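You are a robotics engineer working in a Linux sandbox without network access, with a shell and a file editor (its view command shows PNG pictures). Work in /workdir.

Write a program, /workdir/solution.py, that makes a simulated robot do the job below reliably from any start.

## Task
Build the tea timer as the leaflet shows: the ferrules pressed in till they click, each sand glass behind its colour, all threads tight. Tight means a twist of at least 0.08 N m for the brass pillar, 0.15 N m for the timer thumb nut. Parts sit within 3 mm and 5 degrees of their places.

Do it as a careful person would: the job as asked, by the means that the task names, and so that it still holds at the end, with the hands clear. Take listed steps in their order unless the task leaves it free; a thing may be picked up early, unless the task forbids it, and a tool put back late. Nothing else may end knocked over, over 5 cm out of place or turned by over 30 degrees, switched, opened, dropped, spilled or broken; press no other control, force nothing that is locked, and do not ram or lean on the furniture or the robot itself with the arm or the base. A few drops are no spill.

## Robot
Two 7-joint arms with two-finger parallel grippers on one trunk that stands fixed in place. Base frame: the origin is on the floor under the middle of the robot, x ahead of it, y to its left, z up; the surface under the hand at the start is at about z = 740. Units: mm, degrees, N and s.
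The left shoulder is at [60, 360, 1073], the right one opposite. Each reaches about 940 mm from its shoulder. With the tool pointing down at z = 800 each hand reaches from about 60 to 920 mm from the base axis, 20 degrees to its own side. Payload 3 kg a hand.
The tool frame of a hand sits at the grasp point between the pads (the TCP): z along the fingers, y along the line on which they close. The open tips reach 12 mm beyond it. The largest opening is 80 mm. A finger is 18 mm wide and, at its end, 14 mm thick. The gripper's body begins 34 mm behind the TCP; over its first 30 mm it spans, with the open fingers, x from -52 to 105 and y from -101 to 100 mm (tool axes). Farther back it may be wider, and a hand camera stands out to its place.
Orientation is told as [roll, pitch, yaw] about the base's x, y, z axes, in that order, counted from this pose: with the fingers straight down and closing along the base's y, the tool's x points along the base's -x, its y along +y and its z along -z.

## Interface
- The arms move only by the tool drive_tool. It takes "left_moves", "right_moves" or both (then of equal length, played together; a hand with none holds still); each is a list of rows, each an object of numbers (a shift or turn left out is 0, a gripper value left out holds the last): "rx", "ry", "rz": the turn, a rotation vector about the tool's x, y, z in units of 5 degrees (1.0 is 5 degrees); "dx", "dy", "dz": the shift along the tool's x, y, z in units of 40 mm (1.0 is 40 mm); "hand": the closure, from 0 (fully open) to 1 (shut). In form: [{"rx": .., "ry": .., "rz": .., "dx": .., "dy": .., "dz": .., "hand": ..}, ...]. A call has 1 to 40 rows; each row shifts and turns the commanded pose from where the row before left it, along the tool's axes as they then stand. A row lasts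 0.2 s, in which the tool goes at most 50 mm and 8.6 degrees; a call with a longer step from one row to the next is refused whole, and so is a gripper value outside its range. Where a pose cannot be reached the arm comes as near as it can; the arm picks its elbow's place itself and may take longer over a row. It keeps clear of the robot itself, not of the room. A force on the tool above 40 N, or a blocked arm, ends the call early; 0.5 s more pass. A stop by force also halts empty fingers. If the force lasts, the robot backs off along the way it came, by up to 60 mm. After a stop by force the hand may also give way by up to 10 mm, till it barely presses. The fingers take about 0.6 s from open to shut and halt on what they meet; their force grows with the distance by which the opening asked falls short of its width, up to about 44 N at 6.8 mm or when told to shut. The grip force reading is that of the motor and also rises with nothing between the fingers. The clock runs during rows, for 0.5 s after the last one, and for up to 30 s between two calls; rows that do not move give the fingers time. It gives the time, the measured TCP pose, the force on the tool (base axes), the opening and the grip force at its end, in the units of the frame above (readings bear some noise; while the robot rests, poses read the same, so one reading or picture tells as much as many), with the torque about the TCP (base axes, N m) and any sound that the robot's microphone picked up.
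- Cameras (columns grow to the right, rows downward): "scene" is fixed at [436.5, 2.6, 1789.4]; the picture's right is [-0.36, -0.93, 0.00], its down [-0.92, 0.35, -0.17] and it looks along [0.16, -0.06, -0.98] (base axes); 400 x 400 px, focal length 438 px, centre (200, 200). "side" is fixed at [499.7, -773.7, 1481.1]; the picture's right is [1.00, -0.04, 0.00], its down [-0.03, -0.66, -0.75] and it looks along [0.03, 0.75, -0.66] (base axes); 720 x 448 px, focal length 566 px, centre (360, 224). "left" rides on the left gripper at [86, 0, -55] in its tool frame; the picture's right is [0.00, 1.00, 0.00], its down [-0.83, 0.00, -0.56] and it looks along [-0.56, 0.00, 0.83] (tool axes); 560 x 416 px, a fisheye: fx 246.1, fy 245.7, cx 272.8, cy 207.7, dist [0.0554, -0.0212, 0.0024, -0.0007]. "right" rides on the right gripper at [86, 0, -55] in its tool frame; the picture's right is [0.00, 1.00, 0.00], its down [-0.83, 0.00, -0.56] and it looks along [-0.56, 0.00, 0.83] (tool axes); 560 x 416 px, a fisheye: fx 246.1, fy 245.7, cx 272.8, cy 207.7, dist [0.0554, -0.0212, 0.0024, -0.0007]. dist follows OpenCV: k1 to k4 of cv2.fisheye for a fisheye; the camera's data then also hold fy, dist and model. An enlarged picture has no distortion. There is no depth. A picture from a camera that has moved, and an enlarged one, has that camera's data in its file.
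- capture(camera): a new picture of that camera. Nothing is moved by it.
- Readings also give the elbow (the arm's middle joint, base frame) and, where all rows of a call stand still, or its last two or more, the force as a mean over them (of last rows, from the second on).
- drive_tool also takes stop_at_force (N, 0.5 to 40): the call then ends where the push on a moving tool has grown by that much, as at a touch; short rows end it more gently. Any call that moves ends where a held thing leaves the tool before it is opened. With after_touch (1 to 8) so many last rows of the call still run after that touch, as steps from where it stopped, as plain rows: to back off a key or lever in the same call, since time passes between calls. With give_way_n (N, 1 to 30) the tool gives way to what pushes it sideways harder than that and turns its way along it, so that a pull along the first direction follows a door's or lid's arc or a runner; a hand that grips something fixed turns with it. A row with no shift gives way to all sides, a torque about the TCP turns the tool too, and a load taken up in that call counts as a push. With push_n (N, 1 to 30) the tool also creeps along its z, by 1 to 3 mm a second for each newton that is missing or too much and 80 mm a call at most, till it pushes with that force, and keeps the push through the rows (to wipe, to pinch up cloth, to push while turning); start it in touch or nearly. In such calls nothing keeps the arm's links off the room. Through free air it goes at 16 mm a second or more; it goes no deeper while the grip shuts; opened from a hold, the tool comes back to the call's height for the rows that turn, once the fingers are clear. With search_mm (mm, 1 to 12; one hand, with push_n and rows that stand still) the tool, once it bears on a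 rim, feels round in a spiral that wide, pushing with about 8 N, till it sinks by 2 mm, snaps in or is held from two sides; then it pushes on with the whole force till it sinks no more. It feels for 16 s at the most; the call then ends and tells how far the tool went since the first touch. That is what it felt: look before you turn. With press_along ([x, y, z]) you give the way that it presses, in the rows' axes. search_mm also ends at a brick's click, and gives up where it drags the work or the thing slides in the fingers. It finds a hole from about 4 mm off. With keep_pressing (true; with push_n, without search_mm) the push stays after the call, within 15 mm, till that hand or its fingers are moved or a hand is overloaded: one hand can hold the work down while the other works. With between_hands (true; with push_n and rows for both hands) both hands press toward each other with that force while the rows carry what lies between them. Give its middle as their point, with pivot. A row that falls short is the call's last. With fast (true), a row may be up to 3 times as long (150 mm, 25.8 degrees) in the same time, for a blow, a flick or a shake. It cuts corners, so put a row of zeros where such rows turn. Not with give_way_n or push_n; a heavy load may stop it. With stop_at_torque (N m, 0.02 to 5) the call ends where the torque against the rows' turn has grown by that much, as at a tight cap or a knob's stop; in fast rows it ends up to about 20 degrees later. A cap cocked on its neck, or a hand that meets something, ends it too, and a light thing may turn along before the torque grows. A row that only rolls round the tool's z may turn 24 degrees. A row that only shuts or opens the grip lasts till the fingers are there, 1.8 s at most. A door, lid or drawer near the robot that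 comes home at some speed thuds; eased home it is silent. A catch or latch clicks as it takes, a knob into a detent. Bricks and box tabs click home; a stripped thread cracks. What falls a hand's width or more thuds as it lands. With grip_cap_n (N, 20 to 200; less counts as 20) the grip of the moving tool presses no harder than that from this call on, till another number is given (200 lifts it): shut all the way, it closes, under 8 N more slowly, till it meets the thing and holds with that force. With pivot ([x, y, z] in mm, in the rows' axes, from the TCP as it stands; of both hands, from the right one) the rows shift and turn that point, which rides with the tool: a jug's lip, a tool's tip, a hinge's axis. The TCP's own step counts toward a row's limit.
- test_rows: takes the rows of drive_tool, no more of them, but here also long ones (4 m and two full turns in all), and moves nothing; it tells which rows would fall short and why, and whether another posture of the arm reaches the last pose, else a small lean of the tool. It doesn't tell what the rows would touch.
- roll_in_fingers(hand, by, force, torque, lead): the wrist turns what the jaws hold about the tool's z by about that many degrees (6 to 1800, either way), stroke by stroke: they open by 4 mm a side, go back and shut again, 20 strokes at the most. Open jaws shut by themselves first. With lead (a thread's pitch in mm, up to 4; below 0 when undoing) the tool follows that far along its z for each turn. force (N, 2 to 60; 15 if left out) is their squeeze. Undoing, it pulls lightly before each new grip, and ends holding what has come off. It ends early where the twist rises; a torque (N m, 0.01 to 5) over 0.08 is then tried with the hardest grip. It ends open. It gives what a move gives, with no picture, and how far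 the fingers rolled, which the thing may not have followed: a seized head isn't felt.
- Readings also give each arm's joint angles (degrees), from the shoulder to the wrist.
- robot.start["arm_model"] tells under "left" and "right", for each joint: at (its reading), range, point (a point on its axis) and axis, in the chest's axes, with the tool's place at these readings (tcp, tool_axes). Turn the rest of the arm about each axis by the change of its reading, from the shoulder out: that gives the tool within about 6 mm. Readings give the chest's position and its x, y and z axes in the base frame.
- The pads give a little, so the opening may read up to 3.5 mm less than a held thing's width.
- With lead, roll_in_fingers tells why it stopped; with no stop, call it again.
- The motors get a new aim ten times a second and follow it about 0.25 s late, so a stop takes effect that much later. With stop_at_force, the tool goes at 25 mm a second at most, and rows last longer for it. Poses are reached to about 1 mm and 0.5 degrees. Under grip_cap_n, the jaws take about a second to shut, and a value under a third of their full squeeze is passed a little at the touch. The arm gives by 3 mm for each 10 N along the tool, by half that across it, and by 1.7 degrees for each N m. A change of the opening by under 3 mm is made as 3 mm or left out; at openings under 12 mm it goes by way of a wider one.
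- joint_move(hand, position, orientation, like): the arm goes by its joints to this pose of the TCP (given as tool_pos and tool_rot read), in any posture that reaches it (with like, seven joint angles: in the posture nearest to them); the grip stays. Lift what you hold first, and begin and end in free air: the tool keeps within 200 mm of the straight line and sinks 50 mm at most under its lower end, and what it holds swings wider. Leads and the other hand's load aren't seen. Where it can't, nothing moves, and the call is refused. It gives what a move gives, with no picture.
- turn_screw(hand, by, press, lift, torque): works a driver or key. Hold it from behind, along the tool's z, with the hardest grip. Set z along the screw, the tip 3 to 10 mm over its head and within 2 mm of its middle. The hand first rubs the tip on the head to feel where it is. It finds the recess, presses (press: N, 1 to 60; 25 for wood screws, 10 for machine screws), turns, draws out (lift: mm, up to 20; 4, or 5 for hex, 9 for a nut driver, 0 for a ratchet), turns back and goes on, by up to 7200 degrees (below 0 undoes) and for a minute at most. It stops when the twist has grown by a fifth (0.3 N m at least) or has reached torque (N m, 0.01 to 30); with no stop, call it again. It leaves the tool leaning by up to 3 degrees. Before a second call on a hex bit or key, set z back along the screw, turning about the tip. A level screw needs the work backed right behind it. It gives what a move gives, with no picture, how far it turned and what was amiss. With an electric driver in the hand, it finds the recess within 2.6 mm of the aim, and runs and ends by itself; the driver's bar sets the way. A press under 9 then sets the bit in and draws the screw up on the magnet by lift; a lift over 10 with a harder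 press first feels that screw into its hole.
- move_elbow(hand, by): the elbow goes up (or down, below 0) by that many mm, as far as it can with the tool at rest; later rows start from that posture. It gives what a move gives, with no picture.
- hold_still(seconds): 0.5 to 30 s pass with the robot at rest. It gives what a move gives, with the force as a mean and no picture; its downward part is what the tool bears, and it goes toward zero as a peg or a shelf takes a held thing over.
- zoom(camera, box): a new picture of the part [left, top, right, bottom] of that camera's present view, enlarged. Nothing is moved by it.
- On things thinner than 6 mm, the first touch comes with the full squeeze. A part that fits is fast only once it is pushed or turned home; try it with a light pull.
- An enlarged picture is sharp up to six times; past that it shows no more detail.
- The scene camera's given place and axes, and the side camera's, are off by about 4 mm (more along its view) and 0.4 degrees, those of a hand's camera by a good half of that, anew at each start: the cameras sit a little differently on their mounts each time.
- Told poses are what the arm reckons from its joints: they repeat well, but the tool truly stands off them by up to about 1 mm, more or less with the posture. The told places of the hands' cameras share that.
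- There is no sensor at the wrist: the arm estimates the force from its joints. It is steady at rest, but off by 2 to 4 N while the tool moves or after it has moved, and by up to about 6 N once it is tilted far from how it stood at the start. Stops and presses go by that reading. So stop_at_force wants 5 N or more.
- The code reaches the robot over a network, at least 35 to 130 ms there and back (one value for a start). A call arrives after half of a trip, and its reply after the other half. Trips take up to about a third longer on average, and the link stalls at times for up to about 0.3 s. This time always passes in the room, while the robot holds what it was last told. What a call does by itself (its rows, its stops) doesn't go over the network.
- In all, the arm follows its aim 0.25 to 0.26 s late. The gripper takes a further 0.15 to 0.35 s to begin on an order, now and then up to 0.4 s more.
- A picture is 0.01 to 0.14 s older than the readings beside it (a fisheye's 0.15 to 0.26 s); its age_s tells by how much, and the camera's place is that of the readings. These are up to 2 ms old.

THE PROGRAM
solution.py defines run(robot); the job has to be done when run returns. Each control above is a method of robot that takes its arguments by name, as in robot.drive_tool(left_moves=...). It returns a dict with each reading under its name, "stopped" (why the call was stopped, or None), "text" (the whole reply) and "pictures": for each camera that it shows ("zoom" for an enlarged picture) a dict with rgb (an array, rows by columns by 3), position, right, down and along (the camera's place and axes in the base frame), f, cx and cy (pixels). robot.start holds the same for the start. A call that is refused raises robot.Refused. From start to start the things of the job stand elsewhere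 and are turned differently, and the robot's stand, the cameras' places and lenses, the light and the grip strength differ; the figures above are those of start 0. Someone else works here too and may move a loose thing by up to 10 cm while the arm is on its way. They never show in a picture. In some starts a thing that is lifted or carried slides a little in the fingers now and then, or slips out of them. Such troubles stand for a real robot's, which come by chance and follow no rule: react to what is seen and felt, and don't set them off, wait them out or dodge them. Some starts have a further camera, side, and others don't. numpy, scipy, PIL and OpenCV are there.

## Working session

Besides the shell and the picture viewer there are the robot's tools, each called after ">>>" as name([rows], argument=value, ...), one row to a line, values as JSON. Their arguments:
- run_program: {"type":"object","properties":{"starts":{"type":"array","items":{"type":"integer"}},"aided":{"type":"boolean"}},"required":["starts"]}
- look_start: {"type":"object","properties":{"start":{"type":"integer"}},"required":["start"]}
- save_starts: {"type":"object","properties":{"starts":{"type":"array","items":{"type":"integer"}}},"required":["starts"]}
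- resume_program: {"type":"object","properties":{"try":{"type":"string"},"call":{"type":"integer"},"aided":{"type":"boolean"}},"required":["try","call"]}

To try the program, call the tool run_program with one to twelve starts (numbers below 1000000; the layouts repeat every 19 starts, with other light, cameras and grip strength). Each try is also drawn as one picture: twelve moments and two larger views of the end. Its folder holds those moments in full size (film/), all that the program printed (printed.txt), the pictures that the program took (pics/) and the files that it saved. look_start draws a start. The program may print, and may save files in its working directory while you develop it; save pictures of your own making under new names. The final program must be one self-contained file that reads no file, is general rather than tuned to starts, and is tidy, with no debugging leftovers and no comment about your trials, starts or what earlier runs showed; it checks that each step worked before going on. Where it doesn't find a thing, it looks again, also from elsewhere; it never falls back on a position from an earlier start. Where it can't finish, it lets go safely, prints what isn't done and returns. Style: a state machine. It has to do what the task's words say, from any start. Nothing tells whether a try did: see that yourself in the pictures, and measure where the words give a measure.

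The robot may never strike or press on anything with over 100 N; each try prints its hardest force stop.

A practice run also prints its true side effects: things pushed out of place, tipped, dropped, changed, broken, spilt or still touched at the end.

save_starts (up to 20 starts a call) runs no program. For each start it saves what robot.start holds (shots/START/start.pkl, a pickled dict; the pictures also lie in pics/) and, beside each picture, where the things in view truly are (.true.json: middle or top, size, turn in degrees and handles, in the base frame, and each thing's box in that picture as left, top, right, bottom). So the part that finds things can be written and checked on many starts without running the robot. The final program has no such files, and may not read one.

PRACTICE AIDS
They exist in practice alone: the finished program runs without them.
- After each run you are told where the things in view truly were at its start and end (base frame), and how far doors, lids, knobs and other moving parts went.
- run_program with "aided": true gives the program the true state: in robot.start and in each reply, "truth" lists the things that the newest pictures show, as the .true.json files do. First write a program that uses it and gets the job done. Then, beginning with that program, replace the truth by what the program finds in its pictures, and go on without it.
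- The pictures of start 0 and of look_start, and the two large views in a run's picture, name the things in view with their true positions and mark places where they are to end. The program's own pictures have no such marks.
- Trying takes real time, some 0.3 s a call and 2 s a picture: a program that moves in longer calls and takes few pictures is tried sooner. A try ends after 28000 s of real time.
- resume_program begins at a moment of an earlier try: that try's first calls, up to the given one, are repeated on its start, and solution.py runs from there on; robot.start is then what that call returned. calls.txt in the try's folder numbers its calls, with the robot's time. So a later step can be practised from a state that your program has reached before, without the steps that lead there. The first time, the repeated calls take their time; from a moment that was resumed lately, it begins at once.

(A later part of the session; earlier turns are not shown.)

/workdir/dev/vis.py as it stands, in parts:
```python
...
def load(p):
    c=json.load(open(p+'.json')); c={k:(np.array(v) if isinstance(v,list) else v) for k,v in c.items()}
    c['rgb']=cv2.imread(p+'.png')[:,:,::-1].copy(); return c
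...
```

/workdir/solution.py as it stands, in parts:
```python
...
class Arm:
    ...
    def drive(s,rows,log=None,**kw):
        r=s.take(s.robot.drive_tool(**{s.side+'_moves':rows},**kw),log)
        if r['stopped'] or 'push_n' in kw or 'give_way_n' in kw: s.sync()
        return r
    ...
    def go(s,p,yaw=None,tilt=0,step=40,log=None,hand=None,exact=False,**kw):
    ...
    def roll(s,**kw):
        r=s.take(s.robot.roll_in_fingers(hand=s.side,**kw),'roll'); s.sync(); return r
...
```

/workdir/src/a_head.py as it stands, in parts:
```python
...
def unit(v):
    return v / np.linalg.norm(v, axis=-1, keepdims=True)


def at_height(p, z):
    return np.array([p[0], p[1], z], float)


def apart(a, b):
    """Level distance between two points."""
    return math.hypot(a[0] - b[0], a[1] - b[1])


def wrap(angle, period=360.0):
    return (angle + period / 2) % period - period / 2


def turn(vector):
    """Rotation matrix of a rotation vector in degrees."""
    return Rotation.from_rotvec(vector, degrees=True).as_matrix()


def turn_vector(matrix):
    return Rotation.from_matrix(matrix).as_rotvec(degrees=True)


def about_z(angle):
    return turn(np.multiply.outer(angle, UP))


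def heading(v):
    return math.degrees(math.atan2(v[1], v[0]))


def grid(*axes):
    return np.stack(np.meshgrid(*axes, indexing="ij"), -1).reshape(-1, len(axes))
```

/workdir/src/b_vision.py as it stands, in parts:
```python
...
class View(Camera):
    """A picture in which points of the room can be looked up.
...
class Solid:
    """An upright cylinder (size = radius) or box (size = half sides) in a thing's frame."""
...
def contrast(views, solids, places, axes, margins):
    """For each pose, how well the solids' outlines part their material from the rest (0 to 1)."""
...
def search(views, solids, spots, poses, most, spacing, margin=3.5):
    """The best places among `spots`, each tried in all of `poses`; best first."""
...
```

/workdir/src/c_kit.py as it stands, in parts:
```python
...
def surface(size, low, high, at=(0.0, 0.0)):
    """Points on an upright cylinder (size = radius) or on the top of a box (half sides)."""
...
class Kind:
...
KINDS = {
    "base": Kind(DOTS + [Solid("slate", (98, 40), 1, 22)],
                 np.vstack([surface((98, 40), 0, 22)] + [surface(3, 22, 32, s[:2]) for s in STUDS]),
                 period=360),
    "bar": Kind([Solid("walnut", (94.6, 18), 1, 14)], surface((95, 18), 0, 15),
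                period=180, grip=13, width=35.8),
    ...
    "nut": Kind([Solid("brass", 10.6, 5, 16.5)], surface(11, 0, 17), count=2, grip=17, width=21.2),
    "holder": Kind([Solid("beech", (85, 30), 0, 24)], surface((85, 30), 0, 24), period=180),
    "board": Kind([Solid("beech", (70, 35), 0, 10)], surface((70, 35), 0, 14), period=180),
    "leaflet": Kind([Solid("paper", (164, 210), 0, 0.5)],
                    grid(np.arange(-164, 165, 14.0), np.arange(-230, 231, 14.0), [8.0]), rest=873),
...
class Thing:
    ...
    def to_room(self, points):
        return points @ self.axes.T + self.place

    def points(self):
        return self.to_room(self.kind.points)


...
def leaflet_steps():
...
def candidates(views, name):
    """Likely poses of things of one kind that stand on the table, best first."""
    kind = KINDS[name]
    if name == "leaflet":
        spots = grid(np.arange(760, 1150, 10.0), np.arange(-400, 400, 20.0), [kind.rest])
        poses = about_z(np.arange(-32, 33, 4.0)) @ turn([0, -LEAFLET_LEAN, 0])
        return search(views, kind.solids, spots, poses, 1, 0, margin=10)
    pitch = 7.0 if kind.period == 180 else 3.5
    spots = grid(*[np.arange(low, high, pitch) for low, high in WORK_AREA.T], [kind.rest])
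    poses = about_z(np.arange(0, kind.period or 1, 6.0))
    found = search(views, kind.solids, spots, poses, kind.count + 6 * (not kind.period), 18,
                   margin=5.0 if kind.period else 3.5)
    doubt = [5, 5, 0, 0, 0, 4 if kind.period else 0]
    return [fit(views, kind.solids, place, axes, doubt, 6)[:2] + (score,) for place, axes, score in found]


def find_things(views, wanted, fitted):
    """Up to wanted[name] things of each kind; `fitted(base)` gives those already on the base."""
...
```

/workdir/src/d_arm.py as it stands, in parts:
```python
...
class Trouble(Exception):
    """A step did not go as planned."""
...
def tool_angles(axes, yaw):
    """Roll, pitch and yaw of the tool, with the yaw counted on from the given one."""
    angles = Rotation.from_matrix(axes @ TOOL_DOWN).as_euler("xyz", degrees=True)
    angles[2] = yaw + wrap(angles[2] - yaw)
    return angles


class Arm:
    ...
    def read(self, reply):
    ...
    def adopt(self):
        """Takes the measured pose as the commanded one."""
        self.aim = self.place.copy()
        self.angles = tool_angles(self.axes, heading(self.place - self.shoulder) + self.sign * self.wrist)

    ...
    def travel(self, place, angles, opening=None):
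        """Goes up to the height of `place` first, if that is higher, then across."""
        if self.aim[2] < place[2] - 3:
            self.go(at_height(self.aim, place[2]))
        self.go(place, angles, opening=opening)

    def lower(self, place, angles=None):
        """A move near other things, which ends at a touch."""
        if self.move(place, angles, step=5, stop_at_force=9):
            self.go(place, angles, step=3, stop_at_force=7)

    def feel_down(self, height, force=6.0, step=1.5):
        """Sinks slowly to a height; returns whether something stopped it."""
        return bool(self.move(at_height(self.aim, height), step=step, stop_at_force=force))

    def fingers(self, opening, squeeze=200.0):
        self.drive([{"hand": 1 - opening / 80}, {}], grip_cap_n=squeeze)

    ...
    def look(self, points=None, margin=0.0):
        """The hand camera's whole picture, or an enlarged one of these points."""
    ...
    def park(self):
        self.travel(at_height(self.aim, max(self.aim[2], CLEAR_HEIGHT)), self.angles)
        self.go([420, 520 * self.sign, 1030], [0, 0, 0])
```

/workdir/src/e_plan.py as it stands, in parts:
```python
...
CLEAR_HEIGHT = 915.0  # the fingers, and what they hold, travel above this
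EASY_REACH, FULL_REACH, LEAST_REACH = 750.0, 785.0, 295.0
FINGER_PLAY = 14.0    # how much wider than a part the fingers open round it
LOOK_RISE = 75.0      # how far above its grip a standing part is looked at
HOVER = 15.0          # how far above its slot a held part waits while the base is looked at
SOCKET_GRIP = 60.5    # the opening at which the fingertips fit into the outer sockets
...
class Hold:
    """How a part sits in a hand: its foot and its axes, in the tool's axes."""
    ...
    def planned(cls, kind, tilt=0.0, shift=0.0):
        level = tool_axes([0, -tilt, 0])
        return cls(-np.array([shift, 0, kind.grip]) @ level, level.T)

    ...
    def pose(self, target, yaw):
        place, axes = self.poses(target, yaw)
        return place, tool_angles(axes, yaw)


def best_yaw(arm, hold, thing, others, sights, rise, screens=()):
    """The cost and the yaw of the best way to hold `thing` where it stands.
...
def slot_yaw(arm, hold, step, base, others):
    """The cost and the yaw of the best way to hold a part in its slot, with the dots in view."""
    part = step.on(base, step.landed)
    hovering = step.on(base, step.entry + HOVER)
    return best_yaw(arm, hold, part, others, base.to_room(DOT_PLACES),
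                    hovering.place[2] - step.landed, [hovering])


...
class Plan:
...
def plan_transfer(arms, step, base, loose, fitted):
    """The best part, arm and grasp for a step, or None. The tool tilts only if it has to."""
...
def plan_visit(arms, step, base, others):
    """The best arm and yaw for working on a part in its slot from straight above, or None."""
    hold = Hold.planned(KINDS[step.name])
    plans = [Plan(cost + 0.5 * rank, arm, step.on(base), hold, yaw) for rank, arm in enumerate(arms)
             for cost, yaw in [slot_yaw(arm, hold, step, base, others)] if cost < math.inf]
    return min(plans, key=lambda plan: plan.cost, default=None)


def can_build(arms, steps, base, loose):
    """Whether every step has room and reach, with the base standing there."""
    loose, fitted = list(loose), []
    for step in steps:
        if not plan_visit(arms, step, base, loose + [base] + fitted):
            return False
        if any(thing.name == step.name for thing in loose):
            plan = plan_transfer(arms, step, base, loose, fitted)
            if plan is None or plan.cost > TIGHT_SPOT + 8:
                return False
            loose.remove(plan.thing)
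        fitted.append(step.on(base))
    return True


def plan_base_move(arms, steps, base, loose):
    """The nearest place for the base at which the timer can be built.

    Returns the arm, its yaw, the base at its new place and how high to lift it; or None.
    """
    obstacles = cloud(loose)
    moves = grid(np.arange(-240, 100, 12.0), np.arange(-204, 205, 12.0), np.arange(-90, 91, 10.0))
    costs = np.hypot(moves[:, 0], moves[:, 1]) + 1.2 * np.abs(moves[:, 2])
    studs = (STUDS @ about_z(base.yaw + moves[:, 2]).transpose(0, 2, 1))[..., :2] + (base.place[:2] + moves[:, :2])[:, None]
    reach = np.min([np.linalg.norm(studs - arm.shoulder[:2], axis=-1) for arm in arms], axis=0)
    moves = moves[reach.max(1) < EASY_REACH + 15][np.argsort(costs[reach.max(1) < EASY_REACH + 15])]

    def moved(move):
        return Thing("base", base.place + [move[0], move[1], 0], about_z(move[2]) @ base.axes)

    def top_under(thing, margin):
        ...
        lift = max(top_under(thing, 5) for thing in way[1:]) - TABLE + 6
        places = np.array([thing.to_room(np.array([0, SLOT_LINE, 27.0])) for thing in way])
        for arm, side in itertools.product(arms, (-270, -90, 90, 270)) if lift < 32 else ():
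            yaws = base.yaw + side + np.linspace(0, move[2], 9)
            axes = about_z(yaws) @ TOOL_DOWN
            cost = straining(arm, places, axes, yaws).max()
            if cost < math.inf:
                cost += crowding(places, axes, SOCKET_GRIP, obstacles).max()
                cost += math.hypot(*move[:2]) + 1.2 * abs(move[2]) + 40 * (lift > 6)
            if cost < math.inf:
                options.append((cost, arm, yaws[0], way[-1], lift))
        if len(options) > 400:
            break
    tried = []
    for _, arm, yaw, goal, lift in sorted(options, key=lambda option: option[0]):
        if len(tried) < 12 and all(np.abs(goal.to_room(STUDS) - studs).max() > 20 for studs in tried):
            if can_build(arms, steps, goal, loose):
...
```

```bash
cd /workdir/src; python - <<'E'
s=open('e_plan.py').read()
a=s.index("    hold = Hold.planned(KINDS[step.name])\n"); b=s.index("def can_build")
s=s[:a]+'''    hold, part = Hold.planned(KINDS[step.name]), step.on(base, step.landed)
    sights = np.vstack([base.to_room(DOT_PLACES), part.place + part.kind.points[:, 2].max() * UP])
    plans = [Plan(cost + 1.5 * rank, arm, part, hold, yaw) for rank, arm in enumerate(arms)
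             for cost, yaw in [best_yaw(arm, hold, part, others, sights, LOOK_RISE, [part])]
             if cost < math.inf]
    return min(plans, key=lambda plan: plan.cost, default=None)


'''+s[b:]
s=s.replace("+ 1.2 * np.abs(moves[:, 2])","+ 2 * np.abs(moves[:, 2])").replace("+ 1.2 * abs(move[2])","+ 2 * abs(move[2])")
open('e_plan.py','w').write(s)
E
cat > f_job.py <<'E'


# ---------------------------------------------------------------- the job

class State(enum.Enum):
    SURVEY = enum.auto()
    MOVE_BASE = enum.auto()
    CHOOSE = enum.auto()
    FIND = enum.auto()
    GRASP = enum.auto()
    ALIGN = enum.auto()
    INSERT = enum.auto()
    INSPECT = enum.auto()
    SCREW = enum.auto()
    PRESS = enum.auto()
    RECOVER = enum.auto()
    FINISH = enum.auto()
    END = enum.auto()


SURVEY_SPOTS = ((430, 260), (680, 300), (600, 40))
MOST_TROUBLES = 14


class Builder:
    """The state machine: each state is a method that returns the next state."""

    def __init__(self, robot):
        self.robot = robot
        self.arms = [Arm(robot, side) for side in ("right", "left")]
        self.steps = leaflet_steps()
        self.base, self.loose = None, []
        self.arm = self.plan = self.hold = None
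        self.surveys = self.troubles = self.misses = 0
        self.fastened = self.in_slot = False

    def run(self):
        state = State.SURVEY
        while state is not State.END:
            try:
                state = getattr(self, state.name.lower())()
            except (Trouble, self.robot.Refused) as trouble:
                print(f"{state.name.lower()}: {trouble}")
                self.troubles += 1
                for arm in self.arms:
                    arm.adopt()
                state = State.END if state is State.FINISH else (
                    State.RECOVER if self.troubles <= MOST_TROUBLES else State.FINISH)

    # What is known

    @property
    def step(self):
        return next((step for step in self.steps if not step.done), None)

    def fitted(self, base=None):
        return [step.on(base or self.base) for step in self.steps if step.done]

    def others(self, thing=None):
        return [t for t in self.loose if t is not thing] + [self.base] + self.fitted()

    # Shared moves

    def use(self, arm):
        """Gives the table to one arm, and calibrates its camera the first time."""
        if self.arm not in (None, arm):
            self.arm.park()
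        self.arm = arm
        if arm.calibrated:
            return
        dots = self.base.to_room(DOT_PLACES)
        out = (dots[1] - arm.shoulder) * [1, 1, 0]
        spot = arm.shoulder + unit(out) * min(np.linalg.norm(out), EASY_REACH)
        views = []
        for height, wrist in ((960, 5), (850, 95), (850, 5), (850, -85), (850, -175), (960, -175)):
            angles = [0, 0, heading(out) + arm.sign * wrist]
            if not views:
                arm.travel(at_height(spot, height), angles, opening=80)
            elif height < arm.aim[2]:
                arm.go(at_height(spot, CLEAR_HEIGHT), angles)
                arm.lower(at_height(spot, height))
            else:
                arm.go(at_height(spot, height), angles)
            views.append(arm.look(dots, 24))
        mount, base, error = calibrate(views, self.base)
        if error > 0.5:
            raise Trouble("the base's dots were not seen clearly")
        arm.mount, arm.calibrated, self.base = mount, True, base

    def measure_base(self, extra=()):
        """Looks at the base from where the hand is; returns the view, which also holds `extra`."""
        dots = self.base.to_room(DOT_PLACES)
        view = self.arm.look(np.vstack([dots, *extra]), 18)
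        place, axes, score = max((fit([view], DOTS, self.base.place, self.base.axes, [5, 5, 0, 0, 0, 3], reach)
                                  for reach in (3, 9)), key=lambda result: result[2])
        if score < 0.35:
            raise Trouble("the base is not where it was")
        self.base = Thing("base", place, axes)
        return view

    def measure_hold(self):
        """Looks at how the part sits in the fingers."""
        arm, hold, kind = self.arm, self.hold, KINDS[self.step.name]
        place, axes = arm.place + arm.axes @ hold.foot, arm.axes @ hold.axes
        view = arm.look(kind.points @ axes.T + place, 10)
        place, axes = arm.place + arm.axes @ hold.foot, arm.axes @ hold.axes
        solids = kind.held or kind.solids
        doubt = [1.0, 0.3, 1.0, 0.7, 2.0, 0.5 * bool(kind.period)]
        result = fit([view], solids, place, axes, doubt, 3, arm.axes, kind.grip)
        slides = grid(np.arange(-6, 7, 2.0), np.arange(-6, 21, 2.0), np.arange(-30, 31, 3.0))
        swings = turn(np.multiply.outer(slides[:, 2], arm.axes[:, 1]))
        places = arm.place + swings @ (place - arm.place) + slides[:, :2] @ arm.axes.T[[0, 2]]
        best = np.argmax(contrast([view], solids, places, swings @ axes, (1.0, 2.5)))
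        slid = fit([view], solids, places[best], swings[best] @ axes, [2, 0.3, 2, 0.7, 3, doubt[5]], 3,
                   arm.axes, kind.grip)
        place, axes, score = slid if slid[2] > result[2] + 0.08 else result
        if score < 0.3:
            raise Trouble(f"the {self.step.name} is not seen in the hand")
        self.hold = Hold((place - arm.place) @ arm.axes, arm.axes.T @ axes)

    def carry_height(self):
        return CLEAR_HEIGHT - 15 + max(15.0, -(self.arm.axes @ self.hold.foot)[2])

    def check_grip(self):
        if abs(self.arm.gap - KINDS[self.step.name].width) > 2.2:
            raise Trouble(f"the {self.step.name} is not in the fingers")

    def let_go(self):
        self.arm.fingers(self.arm.gap + FINGER_PLAY)
        self.hold = None

    # States

    def survey(self):
        """Looks over the table from above, each time from other places."""
        shift = 45 * about_z(self.surveys * 137.0)[:, 0] * bool(self.surveys)
        self.surveys += 1
        for arm in self.arms:
            arm.park()
        views = [View(self.robot.capture(camera="scene")["pictures"]["scene"])]
        for arm in self.arms:
            for x, y in SURVEY_SPOTS:
                arm.go(shift + [x, y * arm.sign, 1010], [0, 0, shift[0] / 2], opening=80)
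                views.append(arm.look())
            arm.park()
        self.arm = None
        wanted = {name: kind.count - sum(s.done and s.name == name for s in self.steps)
                  for name, kind in KINDS.items()}
        things = find_things(views, wanted, self.fitted)
        self.base = next((t for t in things if t.name == "base"), self.base)
        self.loose = [t for t in things if t.name != "base"]
        if self.base is None:
            raise Trouble("the base is not seen")
        if self.in_slot:
            return State.INSPECT
        if any(s.done for s in self.steps) or can_build(self.arms, self.steps, self.base, self.loose):
            return State.CHOOSE
        return State.MOVE_BASE

    def move_base(self):
        """Lifts the base by its outer sockets to where the arms have room and reach."""
        move = plan_base_move(self.arms, self.steps, self.base, self.loose)
        if move is None:
            return State.CHOOSE
        arm, yaw, goal, lift = move
        self.use(arm)
        side = yaw - self.base.yaw
        middle = np.array([0, SLOT_LINE, 28.0])
        arm.travel(at_height(self.base.to_room(middle), CLEAR_HEIGHT), [0, 0, yaw], opening=SOCKET_GRIP)
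        arm.lower(self.base.to_room(middle) + 50 * UP)
        self.measure_base()
        grip = self.base.to_room(middle)
        arm.lower(grip + 12 * UP, [0, 0, yaw + wrap(self.base.yaw + side - yaw)])
        arm.feel_down(grip[2] - 4)
        if arm.place[2] > grip[2] + 1:
            raise Trouble("the fingertips missed the sockets")
        arm.go(arm.place + 0.5 * UP)
        arm.fingers(0)
        height = arm.place[2]
        if abs(arm.gap - 52.3) < 2.5:
            arm.go(at_height(arm.aim, height + lift + 3), step=4)
            angles = arm.angles + [0, 0, wrap(goal.yaw - self.base.yaw)]
            arm.move(at_height(goal.to_room(middle), arm.aim[2]), angles, step=5, stop_at_force=12)
            arm.feel_down(height - 3, force=10)
        arm.fingers(SOCKET_GRIP)
        arm.go(arm.place + 40 * UP, step=10)
        return State.SURVEY

    def choose(self):
        """Plans the next step of the leaflet."""
        if self.step is None:
            return State.FINISH
        self.plan = plan_transfer(self.arms, self.step, self.base, self.loose, self.fitted())
        if self.plan is None:
            raise Trouble(f"no {self.step.name} is seen within reach")
        self.misses, self.fastened, self.in_slot = 0, False, False
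        return State.FIND

    def find(self):
        """Goes above the part and measures where it stands."""
        plan, arm, thing, kind = self.plan, self.plan.arm, self.plan.thing, self.plan.thing.kind
        self.use(arm)
        place, angles = plan.hold.pose(thing.place, plan.yaw)
        arm.travel(at_height(place, CLEAR_HEIGHT), angles, opening=kind.width + FINGER_PLAY)
        arm.lower(place + LOOK_RISE * UP)
        view = arm.look(thing.points(), 22)
        spots = thing.place + grid(np.arange(-16, 17, 2.0), np.arange(-16, 17, 2.0), [0.0])
        poses = about_z(np.arange(-8, 9, 2.0) if kind.period else np.zeros(1)) @ thing.axes
        fits = [fit([view], kind.solids, place, axes, [3, 3, 0.7, 0, 0, 2 * bool(kind.period)], 3)
                for place, axes, _ in search([view], kind.solids, spots, poses, 1, 0, margin=2.0)]
        if not fits or fits[0][2] < 0.4:
            raise Trouble(f"the {thing.name} is not where it was")
        place, axes, _ = fits[0]
        moved = apart(place, thing.place)
        plan.yaw += wrap(heading(axes[:, 0]) - thing.yaw)
        thing.place, thing.axes = place, axes
        return State.CHOOSE if moved > 9 else State.GRASP

    def grasp(self):
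        """Takes the part and lifts it clear."""
        plan, arm, thing = self.plan, self.plan.arm, self.plan.thing
        place, angles = plan.hold.pose(thing.place, plan.yaw)
        arm.lower(place + 32 * UP, angles)
        arm.lower(place)
        arm.drive([{}])
        foot = (thing.place - arm.place) @ arm.axes * [1, 0, 1]
        arm.fingers(0, thing.kind.squeeze)
        self.check_grip()
        self.hold = Hold(foot, plan.hold.axes)
        self.loose = [t for t in self.loose if t is not thing]
        arm.go(arm.aim + 26 * UP, step=4)
        arm.go(at_height(arm.aim, self.carry_height()), step=20)
        self.check_grip()
        return State.ALIGN

    def align(self):
        """Carries the part above its slot, and measures both."""
        arm, step = self.arm, self.step
        cost, yaw = slot_yaw(arm, self.hold, step, self.base, self.others())
        if cost == math.inf:
            raise Trouble(f"there is no room to bring the {step.name} to its slot")
        aside = self.base.axes[:, 1] * (55 if step.name == "bar" else 0)  # the bar would hide the dots
        place, angles = self.hold.pose(step.on(self.base, step.entry + HOVER).place + aside, yaw)
        arm.travel(at_height(place, max(place[2], self.carry_height())), angles)
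        self.check_grip()
        self.measure_hold()
        arm.lower(*self.hold.pose(step.on(self.base, step.entry + HOVER).place + aside, yaw))
        self.measure_base()
        self.plan.yaw = yaw + wrap(self.base.yaw - yaw, 180) if step.name == "bar" else yaw
        return State.INSERT

    def insert(self):
        """Lets the part down into its slot; tries again beside it if it stops on the rim."""
        arm, step = self.arm, self.step
        offset = about_z(self.plan.yaw + 90 * self.misses)[:, 0] * 0.9 * (self.misses // 2 > 0)
        place, angles = self.hold.pose(step.on(self.base, step.entry).place + offset, self.plan.yaw)
        arm.lower(place + 12 * UP, angles)
        arm.lower(place + 4 * UP)
        for _ in range(2):
            arm.feel_down(place[2] + step.landed - step.entry - 3)
            depth = place[2] - arm.place[2]
            if depth > step.entry - step.landed - 2:
                break
        self.check_grip()
        if depth < min(3.0, (step.entry - step.landed) / 2):
            self.misses += 1
            if self.misses > 7:
                raise Trouble(f"the {step.name} does not go into its slot")
            arm.go(arm.place + HOVER * UP, step=5)
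            return State.ALIGN
        self.clicks = arm.clicks
        self.let_go()
        self.in_slot = True
        return State.INSPECT

    def inspect(self):
        """Looks at the part in its slot, and decides what it still needs."""
        step, kind = self.step, KINDS[self.step.name]
        arms = sorted(self.arms, key=lambda arm: arm is not self.arm)
        self.plan = plan = plan_visit(arms, step, self.base, self.others())
        if plan is None:
            raise Trouble(f"the {step.name}'s slot is out of reach")
        arm = plan.arm
        place, angles = plan.hold.pose(plan.thing.place, plan.yaw)
        near = arm is self.arm and apart(arm.aim, place) < 20
        self.use(arm)
        arm.travel(at_height(place, max(CLEAR_HEIGHT, place[2] + LOOK_RISE)), angles, opening=kind.width + FINGER_PLAY)
        arm.lower(place + LOOK_RISE * UP)
        view = self.measure_base([plan.thing.points()])
        doubt = [0.4, 0.4, 4, 0.5, 0.5, 0.3 * bool(kind.period)]
        place, axes, score = max((fit([view], kind.sunk or kind.solids, step.on(self.base, height).place,
                                      self.base.axes, doubt, 3)
                                  for height in np.arange(step.home, step.entry + 4, 4.0)),
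                                 key=lambda result: result[2])
        if score < 0.3:
            self.in_slot = False
            raise Trouble(f"the {step.name} is not in its slot")
        plan.thing.place, plan.thing.axes = place, axes
        if place[2] > step.landed + 2.5:
            self.in_slot = False
            self.misses += 1
            if self.misses > 7:
                raise Trouble(f"the {step.name} does not go into its slot")
            return State.GRASP
        if step.home < step.landed and not self.fastened:
            return State.SCREW if step.torque else State.PRESS
        step.done, self.in_slot = True, False
        print(f"{step.name} fitted")
        return State.CHOOSE

    def screw(self):
        """Turns a pillar or a nut down till it is tight."""
        arm, step = self.arm, self.step
        place, angles = self.plan.hold.pose(self.plan.thing.place, self.plan.yaw)
        arm.lower(place + 32 * UP, angles)
        arm.lower(place)
        arm.fingers(0)
        self.check_grip()
        left = 360 * (step.landed - step.home + 2.5)
        while left > 0 and not self.fastened:
            rolled, self.fastened = arm.roll(1800, step.torque)
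            left -= max(rolled, 200)
        if not self.fastened:
            raise Trouble(f"the {step.name} does not get tight")
        return State.INSPECT

    def press(self):
        """Presses a ferrule home with the shut fingertips."""
        arm, step = self.arm, self.step
        top = step.on(self.base, step.landed + 18 + 12).place
        arm.go(at_height(arm.aim, arm.aim[2]), opening=0)
        arm.fingers(0)
        arm.lower(top + 32 * UP)
        arm.lower(top + 4 * UP)
        for force, step_size in ((25, 1.5), (38, 2.0), (40, 5.0)):
            if arm.clicks == self.clicks:
                arm.feel_down(top[2] - 22, force, step_size)
                arm.go(top + 4 * UP, step=5)
        self.fastened = arm.clicks > self.clicks
        if not self.fastened:
            raise Trouble("the ferrule did not click")
        return State.INSPECT

    def recover(self):
        """Frees the hand, then looks over the table anew."""
        arm = self.arm
        if arm is not None:
            self.let_go()
            arm.go(at_height(arm.aim, max(arm.aim[2], CLEAR_HEIGHT)), step=10)
        return State.SURVEY

    def finish(self):
        """Takes the hands away and tells what is left undone."""
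        undone = [step.name for step in self.steps if not step.done]
        print("not done: " + ", ".join(undone) if undone else "the tea timer is built")
        for arm in self.arms:
            arm.park()
        return State.END


def run(robot):
    Builder(robot).run()
E
cat > z_debug.py <<'E'


# ---- development only
import pickle as _pk, sys as _sys
np.set_printoptions(precision=2, suppress=True, linewidth=200)
_D = dict(views=[], t=0, truth=[], b=None, n=0)
def _tname(t):
    n = t['name'].split(); return n[0] + ' glass' if n[-1] == 'glass' else n[-1]
def _near(name, place):
    ts = [t for t in _D['truth'] if _tname(t) == name]
    if not ts: return ''
    t = min(ts, key=lambda t: apart(t['centre'], place))
    return f" TRUE{t['centre'][:2]} z{t['foot_top_z'][0]} yaw{t['yaw']} tilt{t['tilt']}"
class _Spy:
    def __init__(s, r): s._r = r
    def __getattr__(s, k):
        v = getattr(s._r, k)
        if k in ('start', 'Refused'): return v
        def call(**kw):
            r = v(**kw); _D['n'] += 1
            _D['t'] = r.get('time', _D['t'])
            if r.get('pictures'): _D['truth'] = r.get('truth') or []
            side = kw.get('hand') or ('left' if 'left_moves' in kw else 'right')
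            heard = [l for l in r['text'].splitlines() if l.startswith('heard')]
            if r.get('stopped') or heard or k == 'roll_in_fingers':
                print(f"      #{_D['n']} {_D['t']:.0f} {k[:5]} p{r[side+'_tool_pos']} F{r[side+'_ft_force']} gap {r[side+'_finger_gap']} {r.get('fingers rolled','')} {(r.get('stopped') or '')[:110]} {heard or ''}")
            return r
        return call
_fit = fit
def fit(views, solids, place, axes, doubt, reach=4.0, frame=np.eye(3), about=0.0):
    r = _fit(views, solids, place, axes, doubt, reach, frame, about)
    if len(views) == 1: views[0].__dict__.setdefault('fits', []).append((solids, r))
    return r
_look = Arm.look
def _lk(self, points=None, margin=0.0):
    v = _look(self, points, margin)
    _D['views'].append((v, dict(n=_D['n'], caller=_sys._getframe(1).f_code.co_name, state=_D.get('state'), side=self.side, mount=self.mount, truth=_D['truth'],
        step=_D['b'].step and (_D['b'].step.name, _D['b'].step.along), hold=_D['b'].hold and (_D['b'].hold.foot, _D['b'].hold.axes))))
    return v
Arm.look = _lk
_cal = calibrate
def calibrate(views, base):
    r = _cal(views, base); print('   calib', r[0], 'rms %.2f' % r[2], r[1].place[:2], '%.1f' % r[1].yaw, _near('base', base.place)); return r
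def _wrap(name, after):
    f = getattr(Builder, name)
    def g(self, *a):
        if name.upper() in State.__members__: _D['state'] = name
        pre = self.hold
        r = f(self, *a)
        s = after(self, pre, r)
        if s is not None: print(f"   #{_D['n']} {_D['t']:.0f}s {name}: {s}")
        return r
    setattr(Builder, name, g)
def _sc(): return ' sc' + ','.join('%.2f' % f[1][2] for f in _D['views'][-1][0].__dict__.get('fits', [])[-8:])
_wrap('survey', lambda b, pre, r: ' '.join(f"{t.name[:5]}({t.place[0]:.0f},{t.place[1]:.0f})" for t in [b.base] + b.loose) + f' -> {r.name}')
_wrap('choose', lambda b, pre, r: b.step and f"{b.step.name} {b.step.along} {b.plan.arm.side} cost {b.plan.cost:.0f} yaw {b.plan.yaw:.0f} tilt {-tool_angles(b.plan.hold.axes.T,0)[1]:.0f}")
_wrap('find', lambda b, pre, r: f"{b.plan.thing.place}" + _sc() + _near(b.step.name, b.plan.thing.place))
_wrap('measure_hold', lambda b, pre, r: f"foot {pre.foot} -> {b.hold.foot} turn {turn_vector(b.hold.axes @ pre.axes.T)} gap {b.arm.gap}" + _sc() + f" est {b.arm.place + b.arm.axes @ b.hold.foot}" + _near(b.step.name, b.arm.place))
_wrap('measure_base', lambda b, pre, r: f"{b.base.place[:2]} {b.base.yaw:.2f}" + _sc() + _near('base', b.base.place))
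_wrap('insert', lambda b, pre, r: f"-> {r.name} foot z {(b.arm.place + b.arm.axes @ pre.foot)[2]:.1f} off {((b.arm.place + b.arm.axes @ pre.foot - b.step.on(b.base).place) @ b.arm.axes)[:2]}")
_wrap('inspect', lambda b, pre, r: f"-> {r.name} {b.plan.arm.side} {b.plan.thing.place} tilt {np.degrees(np.arccos(min(1,b.plan.thing.axes[2,2]))):.1f}" + _sc() + _near(b.plan.thing.name, b.plan.thing.place))
for _n in ('grasp', 'screw', 'press', 'move_base', 'align', 'recover'): _wrap(_n, lambda b, pre, r: None)
def run(robot):
    b = _D['b'] = Builder(_Spy(robot))
    try:
        b.run()
    finally:
        out = []
        for v, info in _D['views']:
            out.append(dict(info, pic=dict(f=v.f[0], fy=v.f[1], cx=v.centre[0], cy=v.centre[1], model='fisheye' if v.dist is not None else None, dist=v.dist,
                position=v.told[0], right=v.told[1][0], down=v.told[1][1], along=v.told[1][2]), hand=v.hand, white=v.white,
                fits=[([vars(s) for s in sol], r) for sol, r in v.__dict__.get('fits', [])]))
        _pk.dump(out, open('views.pkl', 'wb'))
        print('END t=%.0f troubles %d undone %d' % (_D['t'], b.troubles, sum(not s.done for s in b.steps)))
        for _ in range(14): print()
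E
cat > mk.sh <<'E'
#!/bin/bash
cd /workdir/src
if [ "$1" = final ]; then cat [a-f]_*.py > ../solution.py; else cat [a-f]_*.py z_debug.py $1 > ../solution.py; fi
python -c "import ast;ast.parse(open('/workdir/solution.py').read())"; wc -l ../solution.py
E
chmod +x mk.sh; ./mk.sh; cd ../dev; cat > v5.py <<'E'
import time,pickle,sys
for f in('a_head','b_vision','c_kit'): exec(open(f'/workdir/src/{f}.py').read())
np.set_printoptions(precision=2,suppress=True,linewidth=160)
def tname(t):
    n=t['name'].split(); return n[0]+' glass' if n[-1]=='glass' else n[-1]
for s in(0,3,7,9):
    D=pickle.load(open(f'/workdir/runs/010_start{s}/data.pkl','rb')); W={}; vs=[]
    for p in D['pics']:
        hand=(p['p'],p['R'],p['gap']) if p['side'] else None
        p['view']=View(p['pic'],W.get(p['side']),hand); W.setdefault(p['side'],p['view'].white)
    t0=time.time()
    T=find_things([p['view'] for p in D['pics'] if p['tag'] in('survey','scene')],{n:k.count for n,k in KINDS.items()},lambda b:[])
    print(s,'%.1fs'%(time.time()-t0),len(T),[(t.name,round(min(apart(t.place,x['centre']) for x in D['truth'] if tname(x)==t.name))) for t in T])
    for side in('left','right'):
        r=calibrate([p['view'] for p in D['pics'] if p['tag']=='calib' and p['side']==side],T[0]); print('   ',r[0],r[1].place,'%.2f'%r[2])
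E
python v5.py
```

```text
1230 ../solution.py
0 18.7s 15 [('base', 1), ('bar', 4), ('pillar', 1), ('pillar', 1), ('ferrule', 3), ('ferrule', 4), ('ferrule', 5), ('green glass', 4), ('red glass', 4), ('yellow glass', 4), ('nut', 1), ('nut', 1), ('holder', 5), ('board', 4), ('leaflet', 10)]
    [ 1.08  1.94 -0.43 -0.13 -0.05 -0.02] [ 484.7  -166.47  740.  ] 0.20
    [-0.55 -0.33  1.48  0.09  0.37  0.  ] [ 483.72 -166.19  740.  ] 0.14
3 14.9s 15 [('base', 3), ('bar', 4), ('pillar', 1), ('pillar', 3), ('ferrule', 2), ('ferrule', 3), ('ferrule', 1), ('green glass', 3), ('red glass', 2), ('yellow glass', 3), ('nut', 4), ('nut', 0), ('holder', 2), ('board', 4), ('leaflet', 7)]
    [-2.64 -0.17  0.03  0.04 -0.12  0.01] [575.74 -40.28 740.  ] 0.09
    [ 0.91 -0.32 -0.59  0.19  0.17  0.01] [576.46 -40.78 740.  ] 0.15
7 20.5s 15 [('base', 3), ('bar', 2), ('pillar', 3), ('pillar', 4), ('ferrule', 3), ('ferrule', 3), ('ferrule', 2), ('green glass', 3), ('red glass', 4), ('yellow glass', 4), ('nut', 3), ('nut', 2), ('holder', 372), ('board', 7), ('leaflet', 10)]
    [ 0.49 -3.14  0.09 -0.12  0.06  0.03] [630.63  76.11 740.  ] 0.15
    [-1.66 -2.46  2.38 -0.08  0.15  0.03] [630.47  75.85 740.  ] 0.17
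9 13.3s 15 [('base', 3), ('bar', 1), ('pillar', 3), ('pillar', 2), ('ferrule', 2), ('ferrule', 3), ('ferrule', 2), ('green glass', 1), ('red glass', 2), ('yellow glass', 2), ('nut', 2), ('nut', 1), ('holder', 330), ('board', 2), ('leaflet', 5)]
    [ 0.01 -0.75  1.06  0.09 -0.28  0.01] [440.06  95.55 740.  ] 0.15
    [-1.28 -0.08  3.16 -0.09  0.01 -0.  ] [440.31  95.04 740.  ] 0.19
```

```bash
cd /workdir/src; python - <<'E'
s=open('c_kit.py').read()
a=s.index("    found = search(views, kind.solids, spots, poses, kind.count"); b=s.index("def calibrate")
s=s[:a]+'''    if kind.period:
        found = search(views, kind.solids, spots, poses, 3, 70, margin=5.0)
    else:
        found = search(views, kind.solids, spots, poses, kind.count + 6, 18)
    doubt = [5, 5, 0, 0, 0, 4 if kind.period else 0]
    return [fit(views, kind.solids, place, axes, doubt, 6)[:2] + (score,) for place, axes, score in found]


def find_things(views, wanted, fitted):
    """Up to wanted[name] things of each kind; `fitted(base)` gives those already on the base."""
    things, taken = [], []
    for name, kind in KINDS.items():
        stand = not kind.grip and name != "base"
        least = 0.25 if stand else 0.35 if kind.period else 0.55 if name == "ferrule" else 0.45
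        for place, axes, score in candidates(views, name) if wanted[name] else []:
            rivals = [t for t in taken if t.kind.period or not stand]
            free = all(np.linalg.norm((t.points() - place)[:, :2], axis=1).min() > 14 for t in rivals)
            if free and score > least and sum(t.name == name for t in things) < wanted[name]:
                things.append(Thing(name, place, axes))
                taken += things[-1:] + (fitted(things[-1]) if name == "base" else [])
    return things


'''+s[b:]
open('c_kit.py','w').write(s)
E
cd ../dev; sed -i 's/^    for side in/    print([(n,[(p[:2].round(),round(float(s),2)) for p,a,s in candidates([p["view"] for p in D["pics"] if p["tag"] in("survey","scene")],n)],[x["centre"][:2] for x in D["truth"] if tname(x)==n]) for n in ("holder","board")])\n    for side in/' v5.py; python v5.py | grep -v '^    '
```

```text
0 12.8s 15 [('base', 1), ('bar', 4), ('pillar', 1), ('pillar', 1), ('ferrule', 3), ('ferrule', 4), ('ferrule', 5), ('green glass', 4), ('red glass', 4), ('yellow glass', 4), ('nut', 1), ('nut', 1), ('holder', 5), ('board', 4), ('leaflet', 10)]
[('holder', [(array([713.,  82.]), 0.51), (array([ 780., -364.]), 0.47), (array([ 745., -286.]), 0.27)], [[711.0, 87.0]]), ('board', [(array([ 774., -343.]), 0.62), (array([714.,  99.]), 0.34), (array([ 799., -413.]), 0.2)], [[770.0, -341.0]])]
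3 12.3s 15 [('base', 3), ('bar', 4), ('pillar', 1), ('pillar', 3), ('ferrule', 2), ('ferrule', 3), ('ferrule', 1), ('green glass', 3), ('red glass', 2), ('yellow glass', 3), ('nut', 4), ('nut', 0), ('holder', 2), ('board', 4), ('leaflet', 7)]
[('holder', [(array([685., 161.]), 0.57), (array([ 658., -225.]), 0.48), (array([ 645., -154.]), 0.2)], [[686.0, 163.0]]), ('board', [(array([ 658., -205.]), 0.65), (array([693., 146.]), 0.35), (array([ 665., -273.]), 0.24)], [[655.0, -207.0]])]
7 14.1s 14 [('base', 3), ('bar', 2), ('pillar', 3), ('pillar', 4), ('ferrule', 3), ('ferrule', 3), ('ferrule', 2), ('green glass', 3), ('red glass', 4), ('yellow glass', 4), ('nut', 3), ('nut', 2), ('holder', 372), ('leaflet', 10)]
[('holder', [(array([743.,   6.]), 0.3), (array([436., -27.]), 0.2), (array([729., -77.]), 0.16)], [[661.0, 369.0]]), ('board', [(array([743., -14.]), 0.51), (array([464.,  -6.]), 0.23), (array([ 939., -553.]), 0.18)], [[742.0, -21.0]])]
9 12.5s 15 [('base', 3), ('bar', 1), ('pillar', 3), ('pillar', 2), ('ferrule', 2), ('ferrule', 3), ('ferrule', 2), ('green glass', 1), ('red glass', 2), ('yellow glass', 2), ('nut', 2), ('nut', 1), ('holder', 330), ('board', 339), ('leaflet', 5)]
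[('holder', [(array([ 778., -173.]), 0.52), (array([713., 149.]), 0.52), (array([ 784., -105.]), 0.27)], [[713.0, 150.0]]), ('board', [(array([ 786., -155.]), 0.76), (array([715., 174.]), 0.34), (array([778., -84.]), 0.22)], [[784.0, -157.0]])]
```

```bash
cd /workdir/src; python - <<'E'
s=open('c_kit.py').read()
h='''    "holder": Kind([Solid("beech", (85, 30), 0, 24)], surface((85, 30), 0, 24), period=180),
'''
b='''    "board": Kind([Solid("beech", (70, 35), 0, 10)], surface((70, 35), 0, 14), period=180),
'''
s=s.replace(h+b,b+h)
open('c_kit.py','w').write(s)
s=open('f_job.py').read()
s=s.replace("        near = arm is self.arm and apart(arm.aim, place) < 20\n","")
s=s.replace("        arm.go(at_height(arm.aim, arm.aim[2]), opening=0)\n","")
open('f_job.py','w').write(s)
E
./mk.sh
```

```text
1227 ../solution.py
```

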